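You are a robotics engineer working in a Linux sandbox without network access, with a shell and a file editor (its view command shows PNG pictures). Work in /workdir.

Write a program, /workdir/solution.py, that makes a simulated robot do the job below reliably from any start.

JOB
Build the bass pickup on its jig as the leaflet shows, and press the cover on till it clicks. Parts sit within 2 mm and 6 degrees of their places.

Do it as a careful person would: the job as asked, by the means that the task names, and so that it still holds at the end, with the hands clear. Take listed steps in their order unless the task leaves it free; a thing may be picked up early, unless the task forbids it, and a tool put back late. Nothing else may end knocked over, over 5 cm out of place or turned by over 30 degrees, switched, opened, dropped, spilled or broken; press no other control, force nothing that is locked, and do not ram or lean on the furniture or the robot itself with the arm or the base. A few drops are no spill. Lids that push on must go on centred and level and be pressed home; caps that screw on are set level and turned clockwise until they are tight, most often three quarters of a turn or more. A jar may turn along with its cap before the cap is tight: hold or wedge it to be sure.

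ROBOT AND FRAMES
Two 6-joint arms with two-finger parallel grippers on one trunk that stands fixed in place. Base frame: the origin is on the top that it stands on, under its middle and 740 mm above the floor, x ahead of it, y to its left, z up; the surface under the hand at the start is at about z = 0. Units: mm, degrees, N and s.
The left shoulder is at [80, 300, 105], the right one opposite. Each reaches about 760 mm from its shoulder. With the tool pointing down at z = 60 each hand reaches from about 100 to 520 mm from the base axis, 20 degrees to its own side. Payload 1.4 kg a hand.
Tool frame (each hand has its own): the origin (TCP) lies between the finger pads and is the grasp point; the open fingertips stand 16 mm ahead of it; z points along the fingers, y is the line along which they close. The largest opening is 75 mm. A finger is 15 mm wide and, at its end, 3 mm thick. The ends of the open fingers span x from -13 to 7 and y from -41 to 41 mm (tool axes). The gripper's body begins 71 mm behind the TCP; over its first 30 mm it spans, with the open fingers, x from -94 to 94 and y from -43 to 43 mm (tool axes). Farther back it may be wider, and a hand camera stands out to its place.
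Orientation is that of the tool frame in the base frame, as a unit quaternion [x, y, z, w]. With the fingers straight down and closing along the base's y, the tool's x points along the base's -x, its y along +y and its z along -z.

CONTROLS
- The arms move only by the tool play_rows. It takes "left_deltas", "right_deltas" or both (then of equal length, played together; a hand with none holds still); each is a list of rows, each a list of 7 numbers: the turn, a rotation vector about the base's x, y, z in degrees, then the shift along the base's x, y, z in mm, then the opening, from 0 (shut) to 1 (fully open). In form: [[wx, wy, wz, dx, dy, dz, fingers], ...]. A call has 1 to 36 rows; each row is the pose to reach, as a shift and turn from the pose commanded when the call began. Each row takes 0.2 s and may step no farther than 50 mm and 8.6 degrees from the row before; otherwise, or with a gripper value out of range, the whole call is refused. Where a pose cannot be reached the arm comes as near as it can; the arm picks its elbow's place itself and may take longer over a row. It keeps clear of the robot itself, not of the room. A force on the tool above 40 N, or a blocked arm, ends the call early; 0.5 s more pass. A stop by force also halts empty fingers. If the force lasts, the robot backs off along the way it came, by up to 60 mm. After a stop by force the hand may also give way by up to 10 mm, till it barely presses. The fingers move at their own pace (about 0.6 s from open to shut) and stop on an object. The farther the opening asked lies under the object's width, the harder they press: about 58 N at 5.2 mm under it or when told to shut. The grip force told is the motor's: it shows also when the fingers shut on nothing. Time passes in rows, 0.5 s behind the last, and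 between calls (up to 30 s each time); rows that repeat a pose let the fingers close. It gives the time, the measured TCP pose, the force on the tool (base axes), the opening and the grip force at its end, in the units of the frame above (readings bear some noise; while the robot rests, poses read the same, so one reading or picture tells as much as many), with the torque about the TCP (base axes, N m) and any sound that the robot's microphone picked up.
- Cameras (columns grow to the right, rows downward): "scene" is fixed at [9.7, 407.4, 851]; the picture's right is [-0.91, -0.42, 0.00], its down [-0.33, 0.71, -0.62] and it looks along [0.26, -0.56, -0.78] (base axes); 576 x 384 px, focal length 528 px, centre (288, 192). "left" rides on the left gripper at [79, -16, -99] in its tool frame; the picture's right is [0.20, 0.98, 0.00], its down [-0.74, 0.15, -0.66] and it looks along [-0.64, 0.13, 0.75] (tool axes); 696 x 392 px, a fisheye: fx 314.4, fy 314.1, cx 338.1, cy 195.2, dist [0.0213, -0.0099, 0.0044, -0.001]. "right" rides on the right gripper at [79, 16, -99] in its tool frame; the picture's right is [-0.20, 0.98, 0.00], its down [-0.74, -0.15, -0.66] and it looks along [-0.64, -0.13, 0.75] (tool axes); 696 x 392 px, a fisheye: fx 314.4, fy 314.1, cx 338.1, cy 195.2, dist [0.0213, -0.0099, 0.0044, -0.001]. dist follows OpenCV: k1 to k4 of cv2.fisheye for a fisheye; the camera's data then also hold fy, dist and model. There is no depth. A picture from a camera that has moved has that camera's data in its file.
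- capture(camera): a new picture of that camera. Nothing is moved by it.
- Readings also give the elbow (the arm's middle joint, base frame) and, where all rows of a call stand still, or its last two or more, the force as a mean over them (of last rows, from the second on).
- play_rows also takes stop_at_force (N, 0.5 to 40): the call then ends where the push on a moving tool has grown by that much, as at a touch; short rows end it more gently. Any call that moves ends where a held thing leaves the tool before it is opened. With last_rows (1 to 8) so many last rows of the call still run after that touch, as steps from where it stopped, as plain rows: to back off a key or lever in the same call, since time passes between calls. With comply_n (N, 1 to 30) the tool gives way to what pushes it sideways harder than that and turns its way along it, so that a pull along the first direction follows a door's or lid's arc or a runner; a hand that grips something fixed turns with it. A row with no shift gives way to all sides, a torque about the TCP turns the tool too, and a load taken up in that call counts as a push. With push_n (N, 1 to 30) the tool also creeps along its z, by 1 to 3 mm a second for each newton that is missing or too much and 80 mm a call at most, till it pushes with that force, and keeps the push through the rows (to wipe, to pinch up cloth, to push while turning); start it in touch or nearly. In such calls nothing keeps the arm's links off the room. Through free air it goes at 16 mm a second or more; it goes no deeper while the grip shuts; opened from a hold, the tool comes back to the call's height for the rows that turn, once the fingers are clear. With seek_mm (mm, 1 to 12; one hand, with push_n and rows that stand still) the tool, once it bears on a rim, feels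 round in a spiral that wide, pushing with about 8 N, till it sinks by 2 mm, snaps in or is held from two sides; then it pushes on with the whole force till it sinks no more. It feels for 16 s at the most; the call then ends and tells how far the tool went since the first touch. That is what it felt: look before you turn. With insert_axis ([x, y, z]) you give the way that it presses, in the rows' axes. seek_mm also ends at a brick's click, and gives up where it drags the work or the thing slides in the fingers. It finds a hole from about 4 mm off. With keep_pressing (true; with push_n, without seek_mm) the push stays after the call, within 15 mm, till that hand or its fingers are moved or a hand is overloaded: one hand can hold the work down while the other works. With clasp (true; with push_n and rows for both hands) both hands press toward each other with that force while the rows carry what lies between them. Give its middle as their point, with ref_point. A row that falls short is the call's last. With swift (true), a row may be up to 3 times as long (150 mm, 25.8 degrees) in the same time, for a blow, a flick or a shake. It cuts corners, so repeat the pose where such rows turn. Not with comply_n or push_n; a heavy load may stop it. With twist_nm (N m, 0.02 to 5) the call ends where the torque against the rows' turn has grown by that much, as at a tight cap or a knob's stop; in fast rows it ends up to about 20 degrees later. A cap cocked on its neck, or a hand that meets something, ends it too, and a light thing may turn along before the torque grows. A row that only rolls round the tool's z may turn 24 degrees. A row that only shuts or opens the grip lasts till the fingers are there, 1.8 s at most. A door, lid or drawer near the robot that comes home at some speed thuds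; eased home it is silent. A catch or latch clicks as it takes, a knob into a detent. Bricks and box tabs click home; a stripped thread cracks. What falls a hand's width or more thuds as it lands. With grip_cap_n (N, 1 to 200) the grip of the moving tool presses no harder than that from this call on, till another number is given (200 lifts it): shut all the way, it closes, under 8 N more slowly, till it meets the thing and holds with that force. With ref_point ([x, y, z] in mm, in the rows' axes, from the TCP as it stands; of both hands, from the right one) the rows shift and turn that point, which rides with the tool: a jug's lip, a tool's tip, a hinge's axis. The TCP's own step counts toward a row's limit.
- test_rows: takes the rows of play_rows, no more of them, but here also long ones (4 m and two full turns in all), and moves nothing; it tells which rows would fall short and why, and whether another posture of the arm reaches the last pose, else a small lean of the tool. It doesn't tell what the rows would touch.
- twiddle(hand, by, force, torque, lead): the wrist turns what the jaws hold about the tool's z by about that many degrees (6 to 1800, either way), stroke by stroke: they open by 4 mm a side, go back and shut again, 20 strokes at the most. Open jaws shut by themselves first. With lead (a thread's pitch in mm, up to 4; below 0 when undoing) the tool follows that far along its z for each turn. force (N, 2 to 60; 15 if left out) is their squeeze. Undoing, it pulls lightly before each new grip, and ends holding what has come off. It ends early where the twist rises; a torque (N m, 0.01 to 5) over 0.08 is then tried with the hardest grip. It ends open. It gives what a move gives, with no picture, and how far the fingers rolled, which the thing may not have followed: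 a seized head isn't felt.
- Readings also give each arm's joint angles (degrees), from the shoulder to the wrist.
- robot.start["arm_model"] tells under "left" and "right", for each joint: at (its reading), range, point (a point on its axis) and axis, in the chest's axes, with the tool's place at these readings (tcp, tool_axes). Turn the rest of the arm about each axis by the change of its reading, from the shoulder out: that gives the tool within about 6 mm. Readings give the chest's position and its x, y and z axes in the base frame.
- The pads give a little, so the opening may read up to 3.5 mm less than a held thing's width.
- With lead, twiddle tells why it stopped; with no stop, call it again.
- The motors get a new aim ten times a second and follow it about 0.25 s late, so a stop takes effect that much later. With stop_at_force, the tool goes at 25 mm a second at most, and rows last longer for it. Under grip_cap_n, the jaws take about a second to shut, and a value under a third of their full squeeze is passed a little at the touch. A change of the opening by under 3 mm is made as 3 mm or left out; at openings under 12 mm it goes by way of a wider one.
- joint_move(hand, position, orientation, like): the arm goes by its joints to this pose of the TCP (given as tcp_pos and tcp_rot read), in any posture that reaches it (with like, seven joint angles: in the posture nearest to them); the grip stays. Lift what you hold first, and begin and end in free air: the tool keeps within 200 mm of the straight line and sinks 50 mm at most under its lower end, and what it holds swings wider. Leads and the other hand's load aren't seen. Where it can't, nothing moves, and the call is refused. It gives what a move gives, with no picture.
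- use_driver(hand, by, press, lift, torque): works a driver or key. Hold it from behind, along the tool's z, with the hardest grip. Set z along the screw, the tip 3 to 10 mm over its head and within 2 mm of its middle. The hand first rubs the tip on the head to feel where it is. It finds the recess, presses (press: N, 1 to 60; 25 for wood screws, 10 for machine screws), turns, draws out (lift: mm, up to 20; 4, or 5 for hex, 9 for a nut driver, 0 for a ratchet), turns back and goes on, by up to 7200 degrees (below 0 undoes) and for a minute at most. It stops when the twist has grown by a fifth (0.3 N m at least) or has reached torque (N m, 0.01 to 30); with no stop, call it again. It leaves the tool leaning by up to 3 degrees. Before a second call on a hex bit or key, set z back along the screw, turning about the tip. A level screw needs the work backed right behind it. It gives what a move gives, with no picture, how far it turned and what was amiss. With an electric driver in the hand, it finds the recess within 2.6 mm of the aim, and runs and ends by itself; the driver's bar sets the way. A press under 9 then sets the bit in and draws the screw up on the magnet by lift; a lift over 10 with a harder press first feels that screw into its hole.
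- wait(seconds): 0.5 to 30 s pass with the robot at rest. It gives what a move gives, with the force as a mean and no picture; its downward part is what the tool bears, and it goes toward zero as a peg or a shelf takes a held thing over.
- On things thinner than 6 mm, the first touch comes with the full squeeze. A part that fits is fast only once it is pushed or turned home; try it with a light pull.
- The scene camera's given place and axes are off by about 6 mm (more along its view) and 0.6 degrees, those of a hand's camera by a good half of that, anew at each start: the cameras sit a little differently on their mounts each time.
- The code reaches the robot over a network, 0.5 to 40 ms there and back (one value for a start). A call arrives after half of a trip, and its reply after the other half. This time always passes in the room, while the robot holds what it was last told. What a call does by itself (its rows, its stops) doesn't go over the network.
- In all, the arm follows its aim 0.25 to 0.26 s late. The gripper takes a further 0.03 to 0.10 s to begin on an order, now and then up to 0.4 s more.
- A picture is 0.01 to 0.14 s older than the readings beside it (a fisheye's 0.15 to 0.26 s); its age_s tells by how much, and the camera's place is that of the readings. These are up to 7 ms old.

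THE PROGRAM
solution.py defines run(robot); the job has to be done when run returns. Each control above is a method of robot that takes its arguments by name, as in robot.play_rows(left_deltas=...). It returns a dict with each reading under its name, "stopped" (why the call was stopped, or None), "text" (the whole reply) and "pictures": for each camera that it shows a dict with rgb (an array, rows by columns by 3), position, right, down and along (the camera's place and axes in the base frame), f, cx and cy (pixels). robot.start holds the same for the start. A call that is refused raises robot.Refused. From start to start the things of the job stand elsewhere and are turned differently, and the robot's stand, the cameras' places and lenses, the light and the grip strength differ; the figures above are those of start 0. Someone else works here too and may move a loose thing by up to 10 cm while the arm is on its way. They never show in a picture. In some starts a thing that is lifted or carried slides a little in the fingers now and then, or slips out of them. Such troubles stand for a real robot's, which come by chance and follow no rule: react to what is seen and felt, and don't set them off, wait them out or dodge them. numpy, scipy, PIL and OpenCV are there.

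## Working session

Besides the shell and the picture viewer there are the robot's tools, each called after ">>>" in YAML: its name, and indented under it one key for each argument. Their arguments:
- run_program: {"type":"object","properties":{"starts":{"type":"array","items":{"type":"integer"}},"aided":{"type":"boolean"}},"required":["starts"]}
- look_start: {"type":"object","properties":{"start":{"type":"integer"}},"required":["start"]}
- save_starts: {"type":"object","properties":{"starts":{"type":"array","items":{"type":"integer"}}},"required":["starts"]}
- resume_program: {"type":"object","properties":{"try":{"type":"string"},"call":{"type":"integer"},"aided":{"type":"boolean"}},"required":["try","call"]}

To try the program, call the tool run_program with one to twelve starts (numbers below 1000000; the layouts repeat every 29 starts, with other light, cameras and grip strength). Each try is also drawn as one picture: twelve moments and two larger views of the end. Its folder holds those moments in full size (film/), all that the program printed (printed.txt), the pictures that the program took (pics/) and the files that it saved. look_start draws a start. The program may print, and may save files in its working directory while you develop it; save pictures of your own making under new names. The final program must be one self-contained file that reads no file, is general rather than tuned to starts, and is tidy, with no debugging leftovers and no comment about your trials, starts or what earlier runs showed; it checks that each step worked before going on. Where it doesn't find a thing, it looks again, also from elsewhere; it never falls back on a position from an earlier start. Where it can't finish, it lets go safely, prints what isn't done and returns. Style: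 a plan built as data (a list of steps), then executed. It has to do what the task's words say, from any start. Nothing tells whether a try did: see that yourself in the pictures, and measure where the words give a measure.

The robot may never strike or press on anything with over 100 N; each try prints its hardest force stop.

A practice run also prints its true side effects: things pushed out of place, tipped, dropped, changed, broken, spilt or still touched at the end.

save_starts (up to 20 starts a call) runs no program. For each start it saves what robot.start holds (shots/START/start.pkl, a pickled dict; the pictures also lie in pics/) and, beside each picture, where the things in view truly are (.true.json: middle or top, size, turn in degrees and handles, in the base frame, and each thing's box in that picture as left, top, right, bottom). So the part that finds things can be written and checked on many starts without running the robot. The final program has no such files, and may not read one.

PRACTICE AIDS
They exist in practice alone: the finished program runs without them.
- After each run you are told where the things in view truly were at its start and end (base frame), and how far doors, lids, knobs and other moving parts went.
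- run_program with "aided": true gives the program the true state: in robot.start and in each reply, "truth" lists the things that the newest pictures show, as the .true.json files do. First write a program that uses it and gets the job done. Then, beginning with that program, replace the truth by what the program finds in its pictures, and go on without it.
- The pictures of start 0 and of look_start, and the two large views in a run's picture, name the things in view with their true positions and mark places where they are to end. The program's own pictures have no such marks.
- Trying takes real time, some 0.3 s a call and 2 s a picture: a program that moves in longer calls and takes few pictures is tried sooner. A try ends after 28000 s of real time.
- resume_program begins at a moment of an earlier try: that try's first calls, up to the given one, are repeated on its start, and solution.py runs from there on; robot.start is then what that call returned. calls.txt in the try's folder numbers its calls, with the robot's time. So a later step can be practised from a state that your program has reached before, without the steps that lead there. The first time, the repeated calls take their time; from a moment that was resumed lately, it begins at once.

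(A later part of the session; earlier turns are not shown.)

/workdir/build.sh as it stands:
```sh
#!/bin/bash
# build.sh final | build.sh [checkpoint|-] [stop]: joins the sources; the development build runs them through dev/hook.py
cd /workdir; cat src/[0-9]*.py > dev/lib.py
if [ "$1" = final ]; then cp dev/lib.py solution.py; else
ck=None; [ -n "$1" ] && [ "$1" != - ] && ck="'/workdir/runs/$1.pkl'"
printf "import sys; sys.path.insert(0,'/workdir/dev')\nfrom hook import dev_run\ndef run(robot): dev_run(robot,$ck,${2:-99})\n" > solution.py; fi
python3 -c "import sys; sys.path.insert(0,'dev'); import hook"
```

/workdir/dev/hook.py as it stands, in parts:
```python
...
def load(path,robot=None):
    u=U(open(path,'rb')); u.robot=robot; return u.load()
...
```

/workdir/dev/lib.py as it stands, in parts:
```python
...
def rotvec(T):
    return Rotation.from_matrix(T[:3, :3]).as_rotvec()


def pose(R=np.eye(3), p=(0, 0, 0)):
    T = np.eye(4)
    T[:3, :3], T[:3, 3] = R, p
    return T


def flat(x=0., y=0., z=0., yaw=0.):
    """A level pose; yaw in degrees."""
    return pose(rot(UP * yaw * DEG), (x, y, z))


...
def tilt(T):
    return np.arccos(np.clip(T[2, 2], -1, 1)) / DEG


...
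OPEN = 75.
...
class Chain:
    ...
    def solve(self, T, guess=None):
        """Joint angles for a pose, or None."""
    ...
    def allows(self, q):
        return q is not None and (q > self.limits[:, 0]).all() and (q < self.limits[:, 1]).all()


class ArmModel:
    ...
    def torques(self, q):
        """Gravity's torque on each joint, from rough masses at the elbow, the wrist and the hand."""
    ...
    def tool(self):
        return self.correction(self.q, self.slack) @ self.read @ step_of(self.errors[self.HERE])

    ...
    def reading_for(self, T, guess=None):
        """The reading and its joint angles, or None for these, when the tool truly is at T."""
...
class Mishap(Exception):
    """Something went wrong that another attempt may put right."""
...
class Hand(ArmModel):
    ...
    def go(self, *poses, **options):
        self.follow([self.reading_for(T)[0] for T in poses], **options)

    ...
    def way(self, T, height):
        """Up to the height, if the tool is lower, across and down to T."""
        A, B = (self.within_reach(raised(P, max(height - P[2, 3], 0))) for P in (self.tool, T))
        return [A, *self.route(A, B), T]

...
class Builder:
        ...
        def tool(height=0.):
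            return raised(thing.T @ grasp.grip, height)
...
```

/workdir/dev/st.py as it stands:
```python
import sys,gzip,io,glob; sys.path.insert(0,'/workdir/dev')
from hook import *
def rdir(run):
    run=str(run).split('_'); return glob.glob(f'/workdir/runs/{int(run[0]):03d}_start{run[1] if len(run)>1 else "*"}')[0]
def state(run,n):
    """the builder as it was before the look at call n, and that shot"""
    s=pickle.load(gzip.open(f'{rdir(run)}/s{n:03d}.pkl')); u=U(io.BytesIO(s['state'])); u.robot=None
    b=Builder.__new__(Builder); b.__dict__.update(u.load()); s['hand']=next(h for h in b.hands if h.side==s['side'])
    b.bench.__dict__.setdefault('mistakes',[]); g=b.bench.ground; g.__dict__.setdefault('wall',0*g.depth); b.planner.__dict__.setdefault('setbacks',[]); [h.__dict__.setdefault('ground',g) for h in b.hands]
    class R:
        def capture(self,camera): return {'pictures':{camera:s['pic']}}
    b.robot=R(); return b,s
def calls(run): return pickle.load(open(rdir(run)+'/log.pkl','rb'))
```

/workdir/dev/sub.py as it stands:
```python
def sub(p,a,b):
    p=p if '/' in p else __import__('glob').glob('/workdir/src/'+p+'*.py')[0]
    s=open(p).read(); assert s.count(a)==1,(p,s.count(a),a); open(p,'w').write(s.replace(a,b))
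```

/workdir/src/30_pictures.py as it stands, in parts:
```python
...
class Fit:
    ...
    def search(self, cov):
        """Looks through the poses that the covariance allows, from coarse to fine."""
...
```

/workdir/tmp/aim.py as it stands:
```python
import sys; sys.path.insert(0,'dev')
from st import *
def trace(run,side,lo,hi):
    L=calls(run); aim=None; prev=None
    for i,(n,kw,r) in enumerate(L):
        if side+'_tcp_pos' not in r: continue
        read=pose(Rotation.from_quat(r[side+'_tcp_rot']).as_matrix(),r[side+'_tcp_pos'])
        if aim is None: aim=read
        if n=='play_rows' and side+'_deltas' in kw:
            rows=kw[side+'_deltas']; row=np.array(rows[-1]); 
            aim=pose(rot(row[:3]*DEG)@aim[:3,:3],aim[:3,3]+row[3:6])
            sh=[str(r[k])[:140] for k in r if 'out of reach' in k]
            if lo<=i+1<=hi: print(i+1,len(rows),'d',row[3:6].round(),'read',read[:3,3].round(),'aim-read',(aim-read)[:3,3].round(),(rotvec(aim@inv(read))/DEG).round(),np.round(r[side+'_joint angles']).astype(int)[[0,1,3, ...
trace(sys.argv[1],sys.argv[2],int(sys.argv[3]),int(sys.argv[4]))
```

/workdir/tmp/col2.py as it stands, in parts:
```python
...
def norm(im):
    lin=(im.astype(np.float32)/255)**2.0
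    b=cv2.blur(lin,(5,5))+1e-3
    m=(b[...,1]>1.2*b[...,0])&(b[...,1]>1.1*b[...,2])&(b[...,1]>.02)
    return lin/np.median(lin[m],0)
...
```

```bash
cd /workdir && for a in "15_2 right 503 512" "15_20 left 446 453" "15_8 left 285 294" "19_17 left 230 242"; do echo == $a; python3 tmp/aim.py $a | cut -c1-230; done
```

```text
== 15_2 right 503 512
503 2 d [ -3.  -0. -10.] read [ 462. -158.   43.] aim-read [  107.    49. -1025.] [24. 33. 17.] [20 51 50 80 90 -1]
504 2 d [ -1.   1. -11.] read [ 459. -157.   39.] aim-read [  109.    50. -1031.] [24. 33. 17.] [20 50 52 79 89 -2]
505 2 d [ 2.  0. -7.] read [ 459. -157.   39.] aim-read [  110.    50. -1038.] [24. 33. 17.] [20 50 52 79 89 -2]
506 9 d [-10.  -7. 165.] read [ 456. -156.  106.] aim-read [ 104.   42. -940.] [23. 25. 19.] [20 46 44 87 90 -1] row 4 (row 4: joint 4 at its end (1 is at the shoulder); short by 34.0 mm and 2.0 degrees)
507 4 d [ -0.  -4. -15.] read [ 455. -162.   90.] aim-read [ 105.   43. -940.] [22. 24. 21.] [19 40 58 77 88 -2]
509 5 d [ 11.   3. -22.] read [ 466. -159.   70.] aim-read [ 105.   44. -942.] [23. 25. 19.] [19 48 50 81 89 -2]
511 3 d [  1.   2. -20.] read [ 467. -156.   52.] aim-read [ 105.   43. -943.] [24. 25. 17.] [19 52 47 82 89 -1]
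512 2 d [-0.  0. -4.] read [ 466. -156.   52.] aim-read [ 106.   44. -947.] [25. 25. 17.] [19 53 45 84 89 -1]
== 15_20 left 446 453
446 20 d [-193. -182.   -5.] read [67. 58. 76.] aim-read [-159.  -26.    6.] [ 11. -10.  -9.] [ 87 -17 130  45  83 -19]
448 4 d [ -0.  -1. -20.] read [64. 58. 60.] aim-read [-157.  -26.    2.] [ 11. -10.  -8.] [ 87 -16 134  41  83 -19] row 3 (row 3: the arm would meet the robot's body; short by 6.0 mm and 0.0 degrees)
449 2 d [ 2.  0. -7.] read [67. 58. 55.] aim-read [-157.  -27.    1.] [ 11. -10.  -8.] [ 87 -16 135  40  83 -20]
450 2 d [ 1. -1. -2.] read [69. 58. 52.] aim-read [-158.  -27.    3.] [ 11. -10.  -8.] [ 86 -15 135  39  82 -20]
451 2 d [-1. -1.  1.] read [69. 58. 52.] aim-read [-159.  -27.    4.] [ 10. -10.  -8.] [ 86 -15 135  39  82 -20]
452 2 d [-1. -0.  1.] read [68. 57. 54.] aim-read [-160.  -26.    3.] [ 11. -10.  -8.] [ 86 -16 135  39  82 -20]
453 2 d [-1.  1. -6.] read [67. 57. 50.] aim-read [-159.  -26.    1.] [ 12. -10.  -8.] [ 87 -16 136  38  82 -19]
== 15_8 left 285 294
285 9 d [-83.  99. -10.] read [208. 332.  71.] aim-read [-166.  -26.   15.] [-1. 11. -9.] [-13 -19 132  64  89   0]
287 3 d [  0.   0. -20.] read [208. 333.  64.] aim-read [-166.  -26.    2.] [-1. 11. -9.] [-14 -19 134  62  89   0] row 1 (row 1: the arm would meet the robot's body; short by 4.0 mm and 0.0 degrees)
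288 3 d [  0.  -0. -15.] read [208. 333.  65.] aim-read [-166.  -26.  -13.] [-1. 11. -9.] [-14 -19 134  62  89   0] row 1 (row 1: the arm would meet the robot's body; short by 8.0 mm and 0.0 degrees)
289 3 d [  0.  -0. -15.] read [208. 333.  65.] aim-read [-166.  -26.  -28.] [-1. 11. -9.] [-14 -19 134  62  89   0] row 1 (row 1: the arm would meet the robot's body; short by 7.0 mm and 0.0 degrees)
290 3 d [  0.  -0. -15.] read [208. 333.  65.] aim-read [-165.  -26.  -42.] [-1. 11. -9.] [-14 -19 134  62  89   0] row 1 (row 1: the arm would meet the robot's body; short by 7.0 mm and 0.0 degrees)
291 3 d [  0.  -0. -15.] read [208. 333.  65.] aim-read [-165.  -26.  -57.] [-1. 11. -9.] [-14 -19 134  62  89   0] row 1 (row 1: the arm would meet the robot's body; short by 7.0 mm and 0.0 degrees)
292 2 d [  0.   0. -20.] read [208. 333.  65.] aim-read [-164.  -26.  -76.] [-1. 11. -9.] [-14 -19 134  62  89   0] row 1 (row 1: the arm would meet the robot's body; short by 19.0 mm and 0.0 degrees)
293 2 d [  0.   0. -20.] read [208. 333.  65.] aim-read [-164.  -26.  -96.] [ -1.  11. -10.] [-14 -19 134  62  89   0] row 1 (row 1: the arm would meet the robot's body; short by 20.0 mm and 0.0 degrees)
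294 2 d [  0.   0. -20.] read [208. 333.  65.] aim-read [-163.  -26. -116.] [ -1.  11. -10.] [-14 -19 134  62  89   0] row 1 (row 1: the arm would meet the robot's body; short by 20.0 mm and 0.0 degrees)
== 19_17 left 230 242
230 3 d [0. 0. 0.] read [210. 169.  58.] aim-read [-166.  -27.    4.] [  9.   6. -10.] [ 41  -5 124  60  88  -6]
231 5 d [ 0. -0. 28.] read [210. 169.  78.] aim-read [-165.  -27.   12.] [  8.   6. -10.] [ 41  -6 121  65  88  -6]
235 15 d [-78. 100. -12.] read [143. 259.  84.] aim-read [-176.  -17.   -6.] [-5. 14.  0.] [  8  -6 130  82  83  12]
```

```bash
cd /workdir && cat > tmp/j4.py <<'E'
import sys; sys.path.insert(0,'dev')
from st import *
import glob,os
ns=sorted(int(os.path.basename(f)[1:4]) for f in glob.glob('runs/019_start0/s???.pkl')); print([n for n in ns if 420<n<490])
b,s=state('19_0',max(n for n in ns if n<470)); h=b.hands[0]
print('zero',(h.errors[h.ZERO]/DEG).round(1),'sag',(h.errors[h.SAG]*h.torques(h.q)/DEG).round(1),'q',(h.q/DEG).round(1),'aimq',(h.chain.solve(h.aim,h.q)/DEG).round(1), 'tool tilt',tilt(h.tool@DOWN))
for r in (350,400,430,450,470,500):
    print(r,[ (lambda q: None if q is None else (q/DEG).round().astype(int)[[2,3]].tolist())(h.chain.solve(flat(60+r,300,z)@DOWN)) for z in (20,50,70,100,120)])
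# largest j4 reading for each run and hand, with estimated zero
for d in sorted(glob.glob('runs/01[79]_start*')):
    L=pickle.load(open(d+'/log.pkl','rb')); n=max(int(os.path.basename(f)[1:4]) for f in glob.glob(d+'/s???.pkl')); b,s=state(d[6:8]+'_'+d.split('start')[1],n)
    print(d[5:],[(round(max(r[h.side+'_joint angles'][4] for _,_,r in L if 'time' in r and h.side+'_joint angles' in r)),round(h.errors[h.ZERO][3]/DEG,1)) for h in b.hands])
E
python3 tmp/j4.py
```

```text
[425, 433, 437, 446, 449, 452, 457, 482, 487]
zero [-0.2  0.4 -0.2  4.5  0.3 -1. ] sag [ 0.   0.3  0.5 -0.  -0.1  0. ] q [ 53.5  51.6  41.1  82.4  89.1 -16.6] aimq [ 53.7  52.1  40.8  83.5  89.1 -16.7] tool tilt 0.4105816209420667
350 [[90, 59], [86, 66], [82, 70], [76, 77], [71, 81]]
400 [[72, 67], [66, 73], [62, 77], [54, 85], [47, 90]]
430 [[57, 73], [50, 80], [44, 85], [29, 96], None]
450 [[44, 79], [33, 88], None, None, None]
470 [None, None, None, None, None]
500 [None, None, None, None, None]
017_start11 [(85, np.float64(-3.6)), (84, np.float64(-1.3))]
017_start17 [(84, np.float64(0.3)), (84, np.float64(0.6))]
017_start2 [(85, np.float64(2.2)), (85, np.float64(-2.5))]
017_start20 [(84, np.float64(1.6)), (84, np.float64(2.1))]
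017_start6 [(84, np.float64(-2.3)), (84, np.float64(0.2))]
017_start8 [(84, np.float64(3.3)), (84, np.float64(-0.1))]
019_start0 [(84, np.float64(4.9)), (84, np.float64(0.8))]
019_start10 [(86, np.float64(-0.3)), (84, np.float64(-0.6))]
019_start12 [(85, np.float64(-3.3)), (84, np.float64(2.5))]
019_start17 [(85, np.float64(0.3)), (84, np.float64(0.5))]
019_start20 [(84, np.float64(1.5)), (84, np.float64(2.0))]
019_start3 [(84, np.float64(-2.7)), (85, np.float64(2.0))]
019_start4 [(84, np.float64(2.3)), (84, np.float64(-2.1))]
019_start5 [(85, np.float64(2.2)), (84, np.float64(3.0))]
019_start7 [(84, np.float64(-0.9)), (85, np.float64(1.6))]
019_start9 [(84, np.float64(2.6)), (84, np.float64(3.5))]
```

```bash
cd /workdir && cat > tmp/lagstat.py <<'E'
import sys; sys.path.insert(0,'dev')
from st import *
import glob,os
for d in sorted(glob.glob('runs/019_start*')):
    L=pickle.load(open(d+'/log.pkl','rb')); s0=d.split('start')[1]; n=min(int(os.path.basename(f)[1:4]) for f in glob.glob(d+'/s???.pkl')); b,s=state('19_'+s0,n)
    out=[]
    for h in b.hands:
        aim=h.aim; E=[]
        for i,(nm,kw,r) in enumerate(L[n:]):
            if nm=='play_rows' and h.side+'_deltas' in kw:
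                read=pose(Rotation.from_quat(r[h.side+'_tcp_rot']).as_matrix(),r[h.side+'_tcp_pos'])
                rows=kw[h.side+'_deltas']; row=np.array(rows[-1]); aim=pose(rot(row[:3]*DEG)@aim[:3,:3],aim[:3,3]+row[3:6])
                if r['stopped'] or any('out of reach' in k for k in r): break
                if np.linalg.norm(row[3:6])>60: E.append(np.r_[(aim-read)[:3,3],np.linalg.norm(rotvec(aim@inv(read)))/DEG])
        E=np.array(E); out.append(f'n{len(E)} z {E[:,2].mean():.1f}±{E[:,2].std():.1f} xy {np.linalg.norm(E[:,:2],axis=1).max():.1f} all {np.linalg.norm(E[:,:3],axis=1).max():.1f} rot {E[:,3].max():.1f}')
    print(s0,*out,sep=' | ')
E
python3 tmp/lagstat.py
```

```text
0 | n13 z -0.4±1.0 xy 3.2 all 3.3 rot 0.7 | n37 z -0.7±1.5 xy 2.4 all 4.0 rot 1.0
10 | n19 z -0.3±2.0 xy 3.5 all 4.5 rot 0.7 | n33 z -0.2±1.7 xy 3.3 all 4.5 rot 0.7
12 | n53 z -0.3±1.0 xy 3.4 all 3.4 rot 0.6 | n35 z 0.4±0.9 xy 3.2 all 4.8 rot 0.9
17 | n23 z -0.5±1.2 xy 1.9 all 3.0 rot 0.9 | n6 z 0.1±0.6 xy 1.2 all 1.7 rot 0.7
20 | n41 z -0.8±1.4 xy 3.9 all 4.5 rot 0.6 | n6 z -0.3±1.0 xy 3.9 all 3.9 rot 0.6
3 | n28 z -0.1±1.3 xy 2.6 all 3.4 rot 0.7 | n25 z 0.1±1.5 xy 2.5 all 3.8 rot 0.9
4 | n18 z -0.1±1.4 xy 2.6 all 3.9 rot 0.7 | n37 z -0.6±1.7 xy 2.3 all 4.0 rot 1.0
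5 | n33 z -0.7±2.0 xy 3.6 all 4.7 rot 0.8 | n23 z -0.2±1.7 xy 3.8 all 6.2 rot 0.9
7 | n13 z -0.4±1.5 xy 3.8 all 4.7 rot 0.6 | n40 z -0.5±1.5 xy 3.9 all 3.9 rot 0.7
9 | n29 z -0.0±1.7 xy 3.5 all 4.1 rot 1.1 | n24 z -0.2±1.6 xy 7.7 all 8.1 rot 1.7
```

```bash
cd /workdir && cat src/30_pictures.py | head -75; cat src/50_bench.py
```

```text
# ---------------------------------------------------------------- pictures

MAT, PINE, WALNUT, BRASS, CREAM, BLACK, SLATE, STEEL, OTHER = range(9)
CUES = np.array([(.33, .33, .33), (-.33, -.33, -.33), (1, -1, 0), (0, .68, -1)])    # from LIGHT to YELLOW


class View:
    """A picture of a hand camera, in linear light and scaled so that the green mat has the colour (1, 1, 1)."""

    def __init__(self, picture):
        light = (np.asarray(picture["rgb"], np.float32) / 255) ** 2
        r, g, b = cv2.split(cv2.blur(light, (5, 5)))
        green = (g > 1.2 * r) & (g > 1.1 * b) & (g > .02)
        light /= np.median(light[green], 0) if green.mean() > .01 else np.float32([.13, .19, .12])
        self.light = light
        self.size = np.array(light.shape[1::-1])
        self.focal = np.array([picture["f"], picture["fy"]])
        self.centre = np.array([picture["cx"], picture["cy"]]) - .5
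        self.dist = np.array(picture["dist"])
        axes = np.transpose([picture["right"], picture["down"], picture["along"]])
        self.given = pose(Rotation.from_matrix(axes).as_matrix(), picture["position"])
        self.slopes = {}
        r, g, b = cv2.split(np.log(cv2.GaussianBlur(light, (0, 0), .8) + .02))
        red, blue = r - g, b - g
        self.colours = np.select(
            [(red < .17) & (np.abs(blue) < .25) & (g > -1.8), (red > .5) & (blue < -.8), red > 1.6,
             (red > 1.08) & (blue < -.15), (red > .7) & (blue < -.15), (g < -1.15) & (blue > .05),
             (blue > red - .08) & (blue > .25), (g > .3) & (red > .4) & (blue < red - .38), red < .7],
            [MAT, BRASS, OTHER, WALNUT, PINE, BLACK, SLATE, CREAM, STEEL], OTHER).astype(np.uint8)

    def bend(self, angle):
        s, k = angle * angle, self.dist
        return 1 + s * (k[0] + s * (k[1] + s * (k[2] + s * k[3])))

    def pixels(self, points):
        """Pixels of points that are given in the camera's frame."""
        r = np.hypot(points[..., 0], points[..., 1]) + 1e-9
        angle = np.minimum(np.arctan2(r, points[..., 2]), 1.5)
        return points[..., :2] * (angle * self.bend(angle) / r)[..., None] * self.focal + self.centre

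    def rays(self, uv):
        m = (np.asarray(uv, float) - self.centre) / self.focal
        angle = r = np.linalg.norm(m, axis=-1, keepdims=True) + 1e-9
        for _ in range(4):
            angle = r / self.bend(angle)
        return np.concatenate([m / r * np.sin(angle), np.cos(angle)], -1)

    def inside(self, uv):
        in_lens = np.linalg.norm((uv - self.centre) / self.focal, axis=-1) < 1.06
        return in_lens & (uv > 5).all(-1) & (uv < self.size - 6).all(-1)

    def colour_at(self, uv):
        u, v = np.clip(uv.round(), 0, self.size - 1).astype(int).T
        return self.colours[v, u]

    def slope(self, blur):
        """Gradients of brightness and of redness."""
        if blur not in self.slopes:
            rgb = self.light + .03
            both = np.dstack([30 * np.log(rgb.mean(2)), 39 * np.log(rgb[..., 0] / rgb[..., 1])])
            both = cv2.GaussianBlur(both, (0, 0), blur) * np.float32(np.hypot(blur, .9) * .31)
            self.slopes[blur] = np.dstack([cv2.Sobel(both, -1, 1, 0), cv2.Sobel(both, -1, 0, 1)])
        return self.slopes[blur]

    def edges_near(self, uv, normals, kinds, reach):
        """The offset along each normal to the best edge within reach, and that edge's strength."""
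        s = np.arange(-int(2 * reach) - 5, int(2 * reach) + 6) / 2
        profile = 0
        for aside in (-.7, .7):
            at = (uv + aside * normals[:, ::-1] * (1, -1))[:, None] + s[:, None] * normals[:, None]
            profile = profile + cv2.remap(self.light, at.astype(np.float32), None, cv2.INTER_CUBIC) / 2
        x = np.arange(-4, 5) / 2
        kernel = x * np.exp(-x * x)


# ---------------------------------------------------------------- the things on the bench

@dataclass(eq=False)
class Kind:
    name: str
    shape: Shape
    colours: tuple
    count: int = 1      # of how many such things track is kept
    fixed: bool = False
    tip: float = 0      # the height of the fingertips over its foot when it is held
    entry: float = 0    # the height over its seat at which it first meets the work
    rest: float = 0     # the height over its seat down to which the hand can bring it
    force: float = 30   # of the grip, in N


JIG = Kind("jig", jig_shape(), (PINE,), fixed=True)
STAND = Kind("stand", stand_shape(), (WALNUT,), fixed=True)
RACK = Kind("rack", rack_shape(), (WALNUT,), fixed=True)
PLATE = Kind("base plate", plate_shape(), (BRASS,), tip=0, entry=7, force=45)
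COVER = Kind("cover", cover_shape(), (BLACK,), tip=8, entry=19, rest=1.5, force=25)
COIL = Kind("coil", coil_shape(), (CREAM,), count=2, tip=2.5, entry=9, force=25)
BAR = Kind("bar", bar_shape(), (SLATE,), tip=1.5, entry=3)
POLE = Kind("pole piece", pole_shape(), (STEEL, SLATE), count=12, tip=14, entry=18.2, rest=8)
KINDS = [JIG, STAND, RACK, PLATE, COVER, COIL, BAR, POLE]

LYING = flat(z=POLE.shape.size[0] / 2) @ pose(rot((0, np.pi / 2, 0))) @ flat(z=-POLE.shape.size[2] / 2)
UPENDED = flat(z=POLE.shape.size[2]) @ DOWN
ROBOT = [prism(104, 104, 52, 0, 60), prism(80, 80, 40, 0, 500),
         *(prism(84, 84, 42, 0, 140, (60, y)) for y in (-300, 300))]
FIT_ERROR = spread(.08, .06)


class Thing:
    """Its pose T is in the base frame, or in the tool frame of the arm that holds it."""

    def __init__(self, kind, T):
        self.kind, self.shape, self.T = kind, kind.shape, T
        self.holder, self.built, self.seen, self.fit = None, False, None, None
        self.hits = self.misses = 0

    def shift(self, correction):
        self.T = self.T @ step_of(correction)

    @property
    def middle(self):
        return apply(self.T, UP * self.shape.size[2] / 2)

    @property
    def points(self):
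        return apply(self.T, self.shape.edges[:, :3])

    @property
    def solids(self):
        return moved(self.shape.solids, self.T)

    @property
    def loose(self):
        return not (self.kind.fixed or self.built or self.holder)

    @property
    def lying(self):
        return self.kind is POLE and bool(tilt(self.T) > 45)

    def breadth(self, held):
        """Its size between the fingers when it has this pose in the tool frame."""
        return self.shape.size[np.abs(held[1, :2]).argmax()]

    def play(self, turn, shift):
        """The covariance of a twist about the tool's axes between the fingertips if it is held, else about level ones."""
        into = adjoint(inv(self.T) @ pose(p=.75 * TIP if self.holder else self.T[:3, 3]))
        return into @ spread(turn, shift) @ into.T

    def slide(self):
        """The covariance of a slide in the fingers, which goes mostly downward."""
        down = np.r_[0, 0, 0, (self.holder.tool @ self.T)[2, :3]]
        share = .3 if self.kind is POLE else 1
        return self.play((1, 5, 1), (2, .2, 2)) * share ** 2 + np.outer(down, down) * 2 ** 2


class Ground:
    """A map of where the bare mat, or a known thing on it, has been seen."""
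    CELL, CORNER = 4, np.array([-100, -720])

    def __init__(self):
        self.bare, self.covered = np.zeros((2, 210, 360), np.uint8)
        self.points = np.dstack([np.indices(self.bare.shape).transpose(1, 2, 0) * self.CELL + self.CORNER, self.covered])
        self.depth, self.wall = np.zeros((2, *self.bare.shape))

    def cells(self, points):
        return np.clip(((points[:, :2] - self.CORNER) / self.CELL).round(), 0, np.subtract(self.bare.shape, 1)).astype(int)

    def note(self, view, camera, things):
        ahead = apply(inv(camera), self.points)
        near = np.linalg.norm(ahead, axis=2) < 2.2 * camera[2, 3]
        uv = view.pixels(ahead[near])
        self.bare[near] |= view.inside(uv) & (view.colour_at(uv) == MAT)
        for thing in things:
            cv2.fillConvexPoly(self.covered, cv2.convexHull(self.cells(thing.points)[:, ::-1].astype(np.int32)), 1)
        self.depth = cv2.distanceTransform(1 - (self.bare | self.covered), cv2.DIST_L2, 5) * self.CELL

    def find_walls(self, beyond):
        """Wide unknown things beyond this x, such as a leaflet, are taken to rise steeply behind their near edge."""
        _, labels = cv2.connectedComponents((self.depth > 12).astype(np.uint8))
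        wide = cv2.dilate(np.isin(labels, labels[self.depth > 70]).astype(np.uint8), np.ones((7, 7), np.uint8))
        x = self.points[..., 0]
        edge = np.maximum.accumulate(np.where(wide & (self.depth > 0) & (x > beyond), -np.inf, x))
        self.wall = cv2.dilate(x - edge, np.ones((1, 9), np.uint8))

    def wall_room(self, points):
        """How far the points may go on toward the walls, up to 12 mm."""
        behind = [self.wall[tuple(self.cells(points + (ahead, 0, 0)).T)] for ahead in (0, 4, 8, 12)]
        return 4 * np.all(3.5 * np.array(behind) <= np.maximum(points[:, 2], 0), 1).sum() - 4

    def room(self, points):
        """The room between the points and unknown things. The wider such a thing is, the higher it may rise."""
        height = 2 * np.maximum(self.depth[tuple(self.cells(points).T)] - 10, 0)
        return min((points[:, 2] - height).min() + 1, self.wall_room(points) / 4)

    def open_places(self, radius):
        return self.points[::2, ::2][cv2.distanceTransform(self.bare, cv2.DIST_L2, 5)[::2, ::2] * self.CELL > radius]


class Bench:
    """Keeps track of the things, from the pictures that it is given."""

    def __init__(self, known):
        self.known, self.things, self.ground = known, [], Ground()
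        self.mistakes = []    # things that turned out to be something else

    def all(self, kind):
        return [t for t in self.things if t.kind is kind]

    def held(self, arm):
        return next((t for t in self.things if t.holder is arm), None)

    def forget(self, thing):
        self.known.leave(thing)
        self.things.remove(thing)

    def dismiss(self, thing):
        self.mistakes.append(thing)
        if thing in self.things:
            self.forget(thing)

    def clearance(self, tool, width, without=None):
        """The room, up to 3 mm, round a hand with its fingers this far open. Room below the hand counts 3 mm more."""
        tool = raised(tool, 3)
        points, solids = apply(tool, hand_points(width)), moved(hand_solids(width), tool)
        room = min(self.ground.room(points), gap(points, ROBOT))
        for thing in self.things:
            near = np.linalg.norm(thing.middle[:2] - tool[:2, 3]) < 170 + thing.shape.size[0] / 2
            if near and not thing.holder and thing is not without:
                room = min(room, gap(points, thing.solids), gap(thing.points, solids))
        return room

    def floor(self, point):
        """The height of the fixed or built things at a place."""
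        heights = np.arange(60, 0, -.1)
        column = np.c_[np.tile(point[:2], (len(heights), 1)), heights]
        inside = np.zeros(len(heights), bool)
        for thing in self.things:
            if thing.kind.fixed or thing.built:
                for s in thing.solids:
                    inside |= (column @ s[:, :3].T <= s[:, 3]).all(1)
        return heights[inside].max(initial=0)

    # ---- what handling tells

    def attach(self, thing, arm):
        """The fingers have shut on the thing, which centres it between the pads and turns it square to them."""
        thing.T, thing.holder = inv(arm.tool) @ thing.T, arm
        self.known.change(thing.slot, self.known.select(thing.slot) - adjoint(inv(thing.T)) @ arm.tool_errors(),
                          thing.play((8, .5, 6), (.25, 4, .25)))
        for _ in range(2):
            across, middle = thing.T[1, :3], UP * thing.shape.size[2] / 2
            axes = np.eye(3)[[2] if thing.kind is POLE else np.abs(across) < .7]
            rows = np.vstack([np.r_[np.cross(middle, across), across], np.c_[np.cross(axes, across), 0 * axes]])
            self.known.measure(rows @ self.known.select(thing.slot), -np.r_[thing.middle[1], axes @ across],
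                               np.diag([.5] + [1 * DEG] * len(axes)) ** 2)

    def carried_errors(self, thing):
        return self.known.select(thing.slot) + adjoint(inv(thing.T)) @ thing.holder.tool_errors()

    def detach(self, thing):
        self.known.change(thing.slot, self.carried_errors(thing), spread(.7, (.5, .5, 1.2)))
        thing.T, thing.holder = thing.holder.tool @ thing.T, None

    def touch(self, thing, base, higher):
        """The held thing bears on the base, which shows that it is so much higher over it than was thought."""
        self.known.loosen(thing.slot, thing.play((.1, .5, .1), (.7, .05, .7)))
        G = self.carried_errors(thing) - adjoint(inv(thing.holder.tool @ thing.T) @ base.T) @ self.known.select(base.slot)
        self.known.measure(G[5:], [higher], np.eye(1) * .4 ** 2)

    def tie(self, thing, base, place, noise):
        """The thing sits at a place on another."""
        self.known.change(thing.slot, adjoint(inv(place)) @ self.known.select(base.slot), noise)
        thing.T = base.T @ place

    # ---- following known things

    def relative(self, thing, arm):
        """The thing's pose in the arm's camera, and its twist as a linear function of the filter's errors."""
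        C = inv(arm.mount if thing.holder else arm.camera) @ thing.T
        camera = arm.mount_errors() + (0 if thing.holder else adjoint(inv(arm.mount)) @ arm.tool_errors())
        return C, self.known.select(thing.slot) - adjoint(inv(C)) @ camera

    def blockers(self, arm, C, shape, but=None):
        """The solids that may hide a shape at C, in the camera's frame."""
        from_tool, from_base = inv(arm.mount), inv(arm.camera)
        solids = moved(hand_solids(arm.width + 1), from_tool)
        for other in self.things:
            if other is not but and other.holder in (None, arm):
                D = (from_tool if other.holder else from_base) @ other.T
                span = sum(np.linalg.norm(s.size * (.5, .5, 1)) / np.linalg.norm(P[:3, 3])
                           for s, P in ((shape, C), (other.shape, D)))
                if np.linalg.norm(unit(C[:3, 3]) - unit(D[:3, 3])) < 1.2 * span:
                    solids += moved(other.shape.solids, D)
        return solids

    def calibrate(self, arm, view):
        """Finds where the camera sits on the hand from the outline of the open fingers."""
        C = inv(arm.mount)
        G = -adjoint(inv(C)) @ arm.mount_errors()
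        cov = self.known.of(G) + spread(.2, .15)
        fit = Fit(view, fingers_shape(arm.width), C).run(cov)
        if fit.share > .6:
            self.known.learn(G, cov, twist_of(inv(C) @ fit.C), fit.information)
        return fit.share > .6

    def track(self, thing, arm, view):
        """Looks for a thing where it is expected. Gives True if it is there, False if not, None if it can't tell."""
        C, G = self.relative(thing, arm)
        distance, cov = np.linalg.norm(C[:3, 3]), self.known.of(G) + FIT_ERROR
        sure = np.sqrt(np.trace(cov[3:, 3:])) < max(thing.shape.size[0] / 2, 9)
        if C[2, 3] < 0 or distance > (380 if thing.kind is POLE else 500) or thing.kind is POLE and not sure:
            return None
        blockers = self.blockers(arm, C, thing.shape, thing)
        fit = Fit(view, thing.shape, C, blockers)
        if len(fit.points) < 12 or fit.exposed < (.4 if thing.loose else .15):
            return None
        slip = thing.play((.1, .3, .1), (.15, .05, .15)) * bool(thing.holder)
        fit.run(cov + slip)
        if fit.share < .85 and not thing.kind.fixed and distance < 300:
            far = thing.slide() if thing.holder else thing.play((.5, .5, 5), (4, 4, .3))
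            other = Fit(view, thing.shape, C, blockers).run(cov + far)
            if other.share > max(fit.share + .15, .7):
                fit, slip = other, far
        thing.fit = fit
        if fit.share < .55 or len(fit.points) < 12 or fit.coloured((MAT,), 0) > .6:
            return False if sure and fit.exposed > .5 and distance < 380 else None
        self.known.loosen(thing.slot, slip)
        self.known.learn(G, cov + slip, twist_of(inv(C) @ fit.C), fit.information)
        return True

    def review(self, arm, view):
        """Updates the things in the picture, and forgets those that aren't there or are listed twice."""
        def order(thing):
            return thing.holder is not arm, KINDS.index(thing.kind), np.linalg.norm(thing.middle - arm.tool[:3, 3])
        for thing in sorted((t for t in self.things if t.holder in (None, arm)), key=order):
            if thing.built and thing.kind is POLE:
                continue
            thing.seen = self.track(thing, arm, view)
            if thing.seen:
                thing.hits, thing.misses = thing.hits + 1, 0
            thing.misses += thing.seen is False
            if thing.holder or thing.built:
                continue
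            gone = thing.seen is False and thing.loose and thing.fit.coloured((MAT,), 0) > .6
            twice = any(t is not thing and t.loose and t.hits >= thing.hits and
                        np.linalg.norm(t.middle - thing.middle) < 7 for t in self.all(thing.kind))
            if gone or twice or thing.misses >= thing.hits:
                self.forget(thing)

    # ---- finding new things

    def patches(self, arm, view, colours):
        """The rays, in the base frame, of each patch of these colours that no known thing accounts for."""
        camera = arm.camera
        mask = cv2.morphologyEx(np.isin(view.colours, colours).astype(np.uint8), cv2.MORPH_OPEN,
                                np.ones((4, 4) if STEEL in colours else (1, 1), np.uint8))
        count, labels, stats, _ = cv2.connectedComponentsWithStats(mask)
        taken = [s for t in self.things if not t.holder and set(t.kind.colours) & set(colours) for s in t.solids[:2]]
        hand = moved(hand_solids(arm.width) + [s for t in self.things if t.holder is arm for s in t.solids], arm.tool)
        for label in range(1, count):
            u, v, w, h, area = stats[label]
            if area < 25:
                continue
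            uv = np.argwhere(labels[v:v + h, u:u + w] == label)[::1 + area // 500, ::-1] + (u, v)
            rays = view.rays(uv) @ camera[:3, :3].T
            rays = rays[view.inside(uv) & (rays[:, 2] < -.25)]
            ground = camera[:3, 3] - rays * camera[2, 3] / rays[:, 2:]
            free = ~hidden(ground, camera[:3, 3], hand, 2.5)
            if free.sum() >= 20 and hidden(ground[free], camera[:3, 3], taken, 2).mean() < .6:
                yield rays[free]

    def guesses(self, kind, rays, eye):
        """Poses in which a thing of this kind would make such a patch, each with its doubt in tilt and height."""
        def on_plane(z):
            return (eye + rays * (z - eye[2]) / rays[:, 2:])[:, :2]
        length, width, height = kind.shape.size
        mid = {COIL: height, BAR: 14, PLATE: 6, JIG: 7}.get(kind, height / 2)
        centre, sides, angle = cv2.minAreaRect(on_plane(mid).astype(np.float32))
        angle += 90 * (sides[1] > sides[0])
        slant = np.linalg.norm(centre - eye[:2]) / eye[2]
        smear = 12 + slant * (20 if kind in (PLATE, STAND) else height)
        if np.linalg.norm(np.r_[centre, 0] - eye) > (380 if kind is POLE else 480):
            return
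        if kind is POLE:
            if 7 < max(sides) < 22 + smear and 4 < min(sides) < 26:
                angle += 180 * (apply(inv(flat(*centre, 0, angle)), eye)[0] < 0)
                levels = {self.floor(on_plane(level + mid).mean(0)) for level in (0, 9, 17)}
                z, rise = np.mean(list(levels)), .1 if levels == {0} else 1 + 1.5 * len(levels)
                yield flat(*on_plane(z + mid).mean(0), z), .05, rise
                for along in (0, 3.5, 7):
                    yield flat(*on_plane(z + .8 * width).mean(0), z, angle) @ flat(along) @ LYING, .05, rise
        elif .75 * length < max(sides) < 1.1 * length + smear and .6 * width < min(sides) < 1.1 * width + smear:
            if kind is PLATE:
                yield flat(*centre, 4, angle), 7, 6
            elif kind is BAR:
                yield flat(*centre, 9, angle), 1.5, 6
            else:
                z = 0 if kind.fixed else max(self.floor(p) for p in cv2.boxPoints((centre, (length, width), angle)))
                for turn in (0, 90, 180, 270) if kind is STAND else (0,):
                    yield flat(*centre, z / 2, angle + turn), *((6, 6) if z else (.05, .1))

    def attempt(self, kind, T, lean, rise, arm, view):
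        """Fits a guess. Gives the fit, the guess and the guess's covariance."""
        prior = Thing(kind, T).play((lean, lean, 30), (40, 40, rise))
        C = inv(arm.camera) @ T
        G = adjoint(inv(C)) @ (arm.mount_errors() + adjoint(inv(arm.mount)) @ arm.tool_errors())
        ray, off = unit(inv(C)[:3, 3]), 1.5 + kind.shape.size[0] / 35
        patch = block_diag(np.outer(T[2, :3], T[2, :3]) / ((6 if kind is POLE else 4) * DEG) ** 2,
                           (np.eye(3) - np.outer(ray, ray)) / off ** 2)
        cov = self.known.of(G) + prior + FIT_ERROR
        fit = Fit(view, kind.shape, C, self.blockers(arm, C, kind.shape))
        fit.search(np.linalg.inv(np.linalg.inv(cov) + patch))
        fit.refine(C, cov, (4, 3, 2, 1.5, 1.5))
        return fit, T, prior

    def merit(self, kind, fit, patch, lying):
        """Above zero if the edges fit, the thing has its colour, fills the patch and has ground or known things round it."""
        if fit.share < .7 or fit.exposed < (.6 if kind is POLE else .45) or fit.coloured(kind.colours, .5) < .5:
            return 0
        if lying:
            axis = fit.view.colour_at(fit.view.pixels(apply(fit.C, np.outer(np.linspace(2, 20, 10), UP))))
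            if np.mean((axis == STEEL) + .6 * (axis == SLATE)) < .75:
                return 0
        uv, normals, _ = fit.image()
        outside = uv + 6 * normals
        outside = outside[~fit.covers(fit.view.rays(outside))]
        known = hidden(900 * fit.view.rays(outside), np.zeros(3), fit.blockers, -1)
        filled = fit.covers(patch).mean()
        ground = np.isin(fit.view.colour_at(outside), (MAT,) if kind.fixed or kind is POLE else (MAT, WALNUT))
        free = (known | ground).sum() > (.8 if lying else .55) * len(outside)
        return fit.share + filled if free and filled > .7 else 0

    def discover(self, arm, view):
        """Adds the missing things that the picture shows."""
        for kind in KINDS:
            for rays in list(self.patches(arm, view, kind.colours)) if len(self.all(kind)) < kind.count else ():
                tries = [self.attempt(kind, *guess, arm, view) for guess in self.guesses(kind, rays, arm.camera[:3, 3])]
                merits = [self.merit(kind, fit, rays @ arm.camera[:3, :3], tilt(T) > 45) for fit, T, _ in tries]
                if any(merits) and not (kind.fixed and self.all(kind)):
                    self.admit(kind, *tries[np.argmax(merits)], arm)

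    def admit(self, kind, fit, guess, prior, arm):
        middle = Thing(kind, arm.camera @ fit.C).middle
        solids = ROBOT + [t.solids[0] for t in self.things if not t.holder]
        if gap(middle[None], solids) < 3 * (kind is POLE) or self.ground.wall_room(middle[None] * (1, 1, 0) + 40 * UP) < 0:
            return
        if sum(t.kind is kind and np.linalg.norm(t.middle - middle) < 15 for t in self.mistakes) > 1:
            return
        thing = Thing(kind, guess)
        self.known.join(thing, prior)
        self.things.append(thing)
        C, G = self.relative(thing, arm)
        self.known.learn(G, self.known.of(G) + FIT_ERROR, twist_of(inv(C) @ fit.C), fit.information)
        thing.hits, thing.seen, thing.fit = 1, True, fit
```

```bash
cd /workdir && cat dev/sub.py dev/sh.py dev/replay.py && python3 - <<'E'
import sys; sys.path.insert(0,'dev')
from sub import sub
sub('40',"(24, -5), (3, -3), (5, -5)","(24, -5), (5, -5), (5, -5)")
sub('60',"""        return self.chain.allows(self.reading_for(T)[1])
""","""        \"\"\"The robot keeps the joints' readings within their range, and their stops the true angles.\"\"\"
        q = self.reading_for(T)[1]
        return self.chain.allows(q) and self.chain.allows(q + self.errors[self.ZERO])
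""")
sub('60',"""        self.go(*self.way(T, height), pace=32)
""","""        \"\"\"In free air the tool rests near its aim, which sets the aim right where a move that fell short has lost it.\"\"\"
        poses = self.way(T, height)
        for leg in (poses[:1], poses[1:]) if self.astray else (poses,):
            self.go(*leg, pace=32)
            if np.linalg.norm((self.aim - self.read)[:3, 3]) > 9:
                self.aim = self.read
        self.astray = False
""")
sub('60',"""            if reply["stopped"]:
                self.aim = self.read
                raise Mishap(f"the {self.side} arm stopped ({reply['stopped']})")
            short = re.search(r"out of reach.*?row (\\d+)", reply["text"])
            if short:
                self.aim = self.read
                return""","""            short = re.search(r"out of reach.*?row (\\d+)", reply["text"])
            if short or reply["stopped"]:
                self.aim, self.astray = self.read, True
            if reply["stopped"]:
                raise Mishap(f"the {self.side} arm stopped ({reply['stopped']})")
            if short:
                return""")
sub('60',"self.aim, self.opening = self.read, OPEN","self.aim, self.astray, self.opening = self.read, False, OPEN")
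E
sed -i "s/\[h.__dict__.setdefault('ground',g) for h in b.hands\]/[(h.__dict__.setdefault('ground',g),h.__dict__.setdefault('astray',False)) for h in b.hands]/" dev/st.py; ./build.sh; grep -c look runs/019_start12/dev.txt; head -30 runs/019_start12/dev.txt | cut -c1-170
```

```text
def sub(p,a,b):
    p=p if '/' in p else __import__('glob').glob('/workdir/src/'+p+'*.py')[0]
    s=open(p).read(); assert s.count(a)==1,(p,s.count(a),a); open(p,'w').write(s.replace(a,b))
import gzip,pickle,sys,cv2,glob,numpy as np
# sh.py run[_start] cols scale box|- n n n   (drawn views v###.png, box in units of the 696x392 picture)
run=sys.argv[1].split('_'); d=glob.glob(f'/workdir/runs/{int(run[0]):03d}_start{run[1] if len(run)>1 else "*"}')[0]
cols,sc=int(sys.argv[2]),float(sys.argv[3]); box=None if sys.argv[4]=='-' else list(map(int,sys.argv[4].split(',')))
ims=[]
for n in sys.argv[5:]:
    if n[0]=='r': im=np.ascontiguousarray(pickle.load(gzip.open(f'{d}/s{int(n[1:]):03d}.pkl'))['pic']['rgb'][...,::-1]).astype(np.uint8); im=cv2.resize(im[::-1,::-1] if im.shape[1]==696 else im,(1392,784),interpolation=cv2.INTER_CUBIC)
    else: im=cv2.imread(f'{d}/v{int(n):03d}.jpg')
    if box: x,y,w,h=[2*b for b in box]; im=im[y:y+h,x:x+w]
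    im=cv2.resize(im,None,fx=sc/2,fy=sc/2,interpolation=cv2.INTER_AREA if sc<2 else cv2.INTER_CUBIC); cv2.putText(im,n,(im.shape[1]-45,15),0,.5,(0,255,255),1); ims.append(im)
while len(ims)%cols: ims.append(ims[0]*0)
cv2.imwrite('/workdir/tmp/a.png',np.vstack([np.hstack(ims[i:i+cols]) for i in range(0,len(ims),cols)]))
# replay.py run upto : the looks of a run again, from the start, with the present code (no handling)
from st import *
run=sys.argv[1]; upto=int(sys.argv[2]); L=calls(run); start=pickle.load(open('/workdir/shots/%d/start.pkl'%int(rdir(run).split('start')[1]),'rb'))
class R:
    def capture(self,camera): return {'pictures':{camera:self.pic}}
r=R(); r.start=start; b=Builder(r)
for i,(n,kw,rep) in enumerate(L[:upto],1):
    if n=='capture':
        r.pic=pickle.load(gzip.open(f'{rdir(run)}/s{i:03d}.pkl'))['pic']; b.look(b.hands[kw['camera']=='right'])
    else:
        for h in b.hands: h.note(rep)
print(describe(b.bench))
62
0 STEP 0 survey () t0
1   look l 0.6s st87 co98 co100 po98 po96 po98 +stan@309,486,2 +cove@437,516,11 +coil@432,335,6 +pole@338,408,11 +pole@431,413,11 +pole@480,179,11
3   look l 0.6s co94 co100 po98 ra100 ba86 po82 po88 po93 po100 +rack@289,112,8 +bar@358,493,16 +pole@188,223,11 +pole@214,370,11 +pole@237,240,11 +pole@240,276,11 -stan@
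5   look l 0.4s co96 co100 po98 ra98 ba88 po80 po91 po93 po89 ji95 +jig@329,304,10
7   look l 0.2s ra100 po89 po95 po98 ji94
9   look l 0.4s ra100
11   look l 0.3s po98 ra100 ji99 co100 +coil@471,234,6
13   look l 0.6s co100 po96 po96 ra100 ji97 co100 po91 +pole@552,77,11
15   look l 0.4s co99 co100 po92 po98 po93 ba39! ji98 st96 +stan@307,489,2
17   look l 0.4s co96 co100 po81 po95 ba98 ji94 co100 st81
19   look l 0.4s co97 po90 ba72 st83
21   look l 0.5s co99 po94 ba78 po82 ji96 st55
23   look l 0.4s po96 ra100 ba83 po82 po89 po87 ji98 co100 st66
25   look r 0.8s 
27   look r 0.4s ra100 po98 ji98
29   look r 0.3s ra100 co100
30 jig 330,304,9.5 y91 t0 h9; stand 308,489,2.5 y1 t0 h5; rack 289,113,8.0 y91 t0 h9; cover 437,515,10.9 y88 t0 h7; coil 423,334,6.0 y115 t0 h6; coil 471,234,5.9 y172 t0 
30 STEP 1 clear_jig () t50.1
30 STEP 2 fit ('base plate',) t50.1
33   look l 0.3s ra100
37   look r 0.6s 
40   look r 0.8s 
44   look l 0.5s ra100 po96 po95 po94 ji94 co100
47   look l 0.4s ra100
50   TEST 8 row 7, 8 (row 7: joint 6 at its end (1 is at the shoulder); short by 20.0 mm and 163.0 deg
53   look r 0.3s ra100 po96 ji99
57   look l 0.5s ra100
60   look l 0.2s 
63   TEST 8 row 7, 8 (row 7: joint 6 at its end (1 is at the shoulder); short by 30.0 mm and 168.0 deg
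66   look l 0.9s ra100 po100 ji97
```

```bash
cd /workdir && python3 dev/sh.py 19_12 3 0.8 - r1 r15 r17 r19 r21 r23
```

```text
(no output)
```

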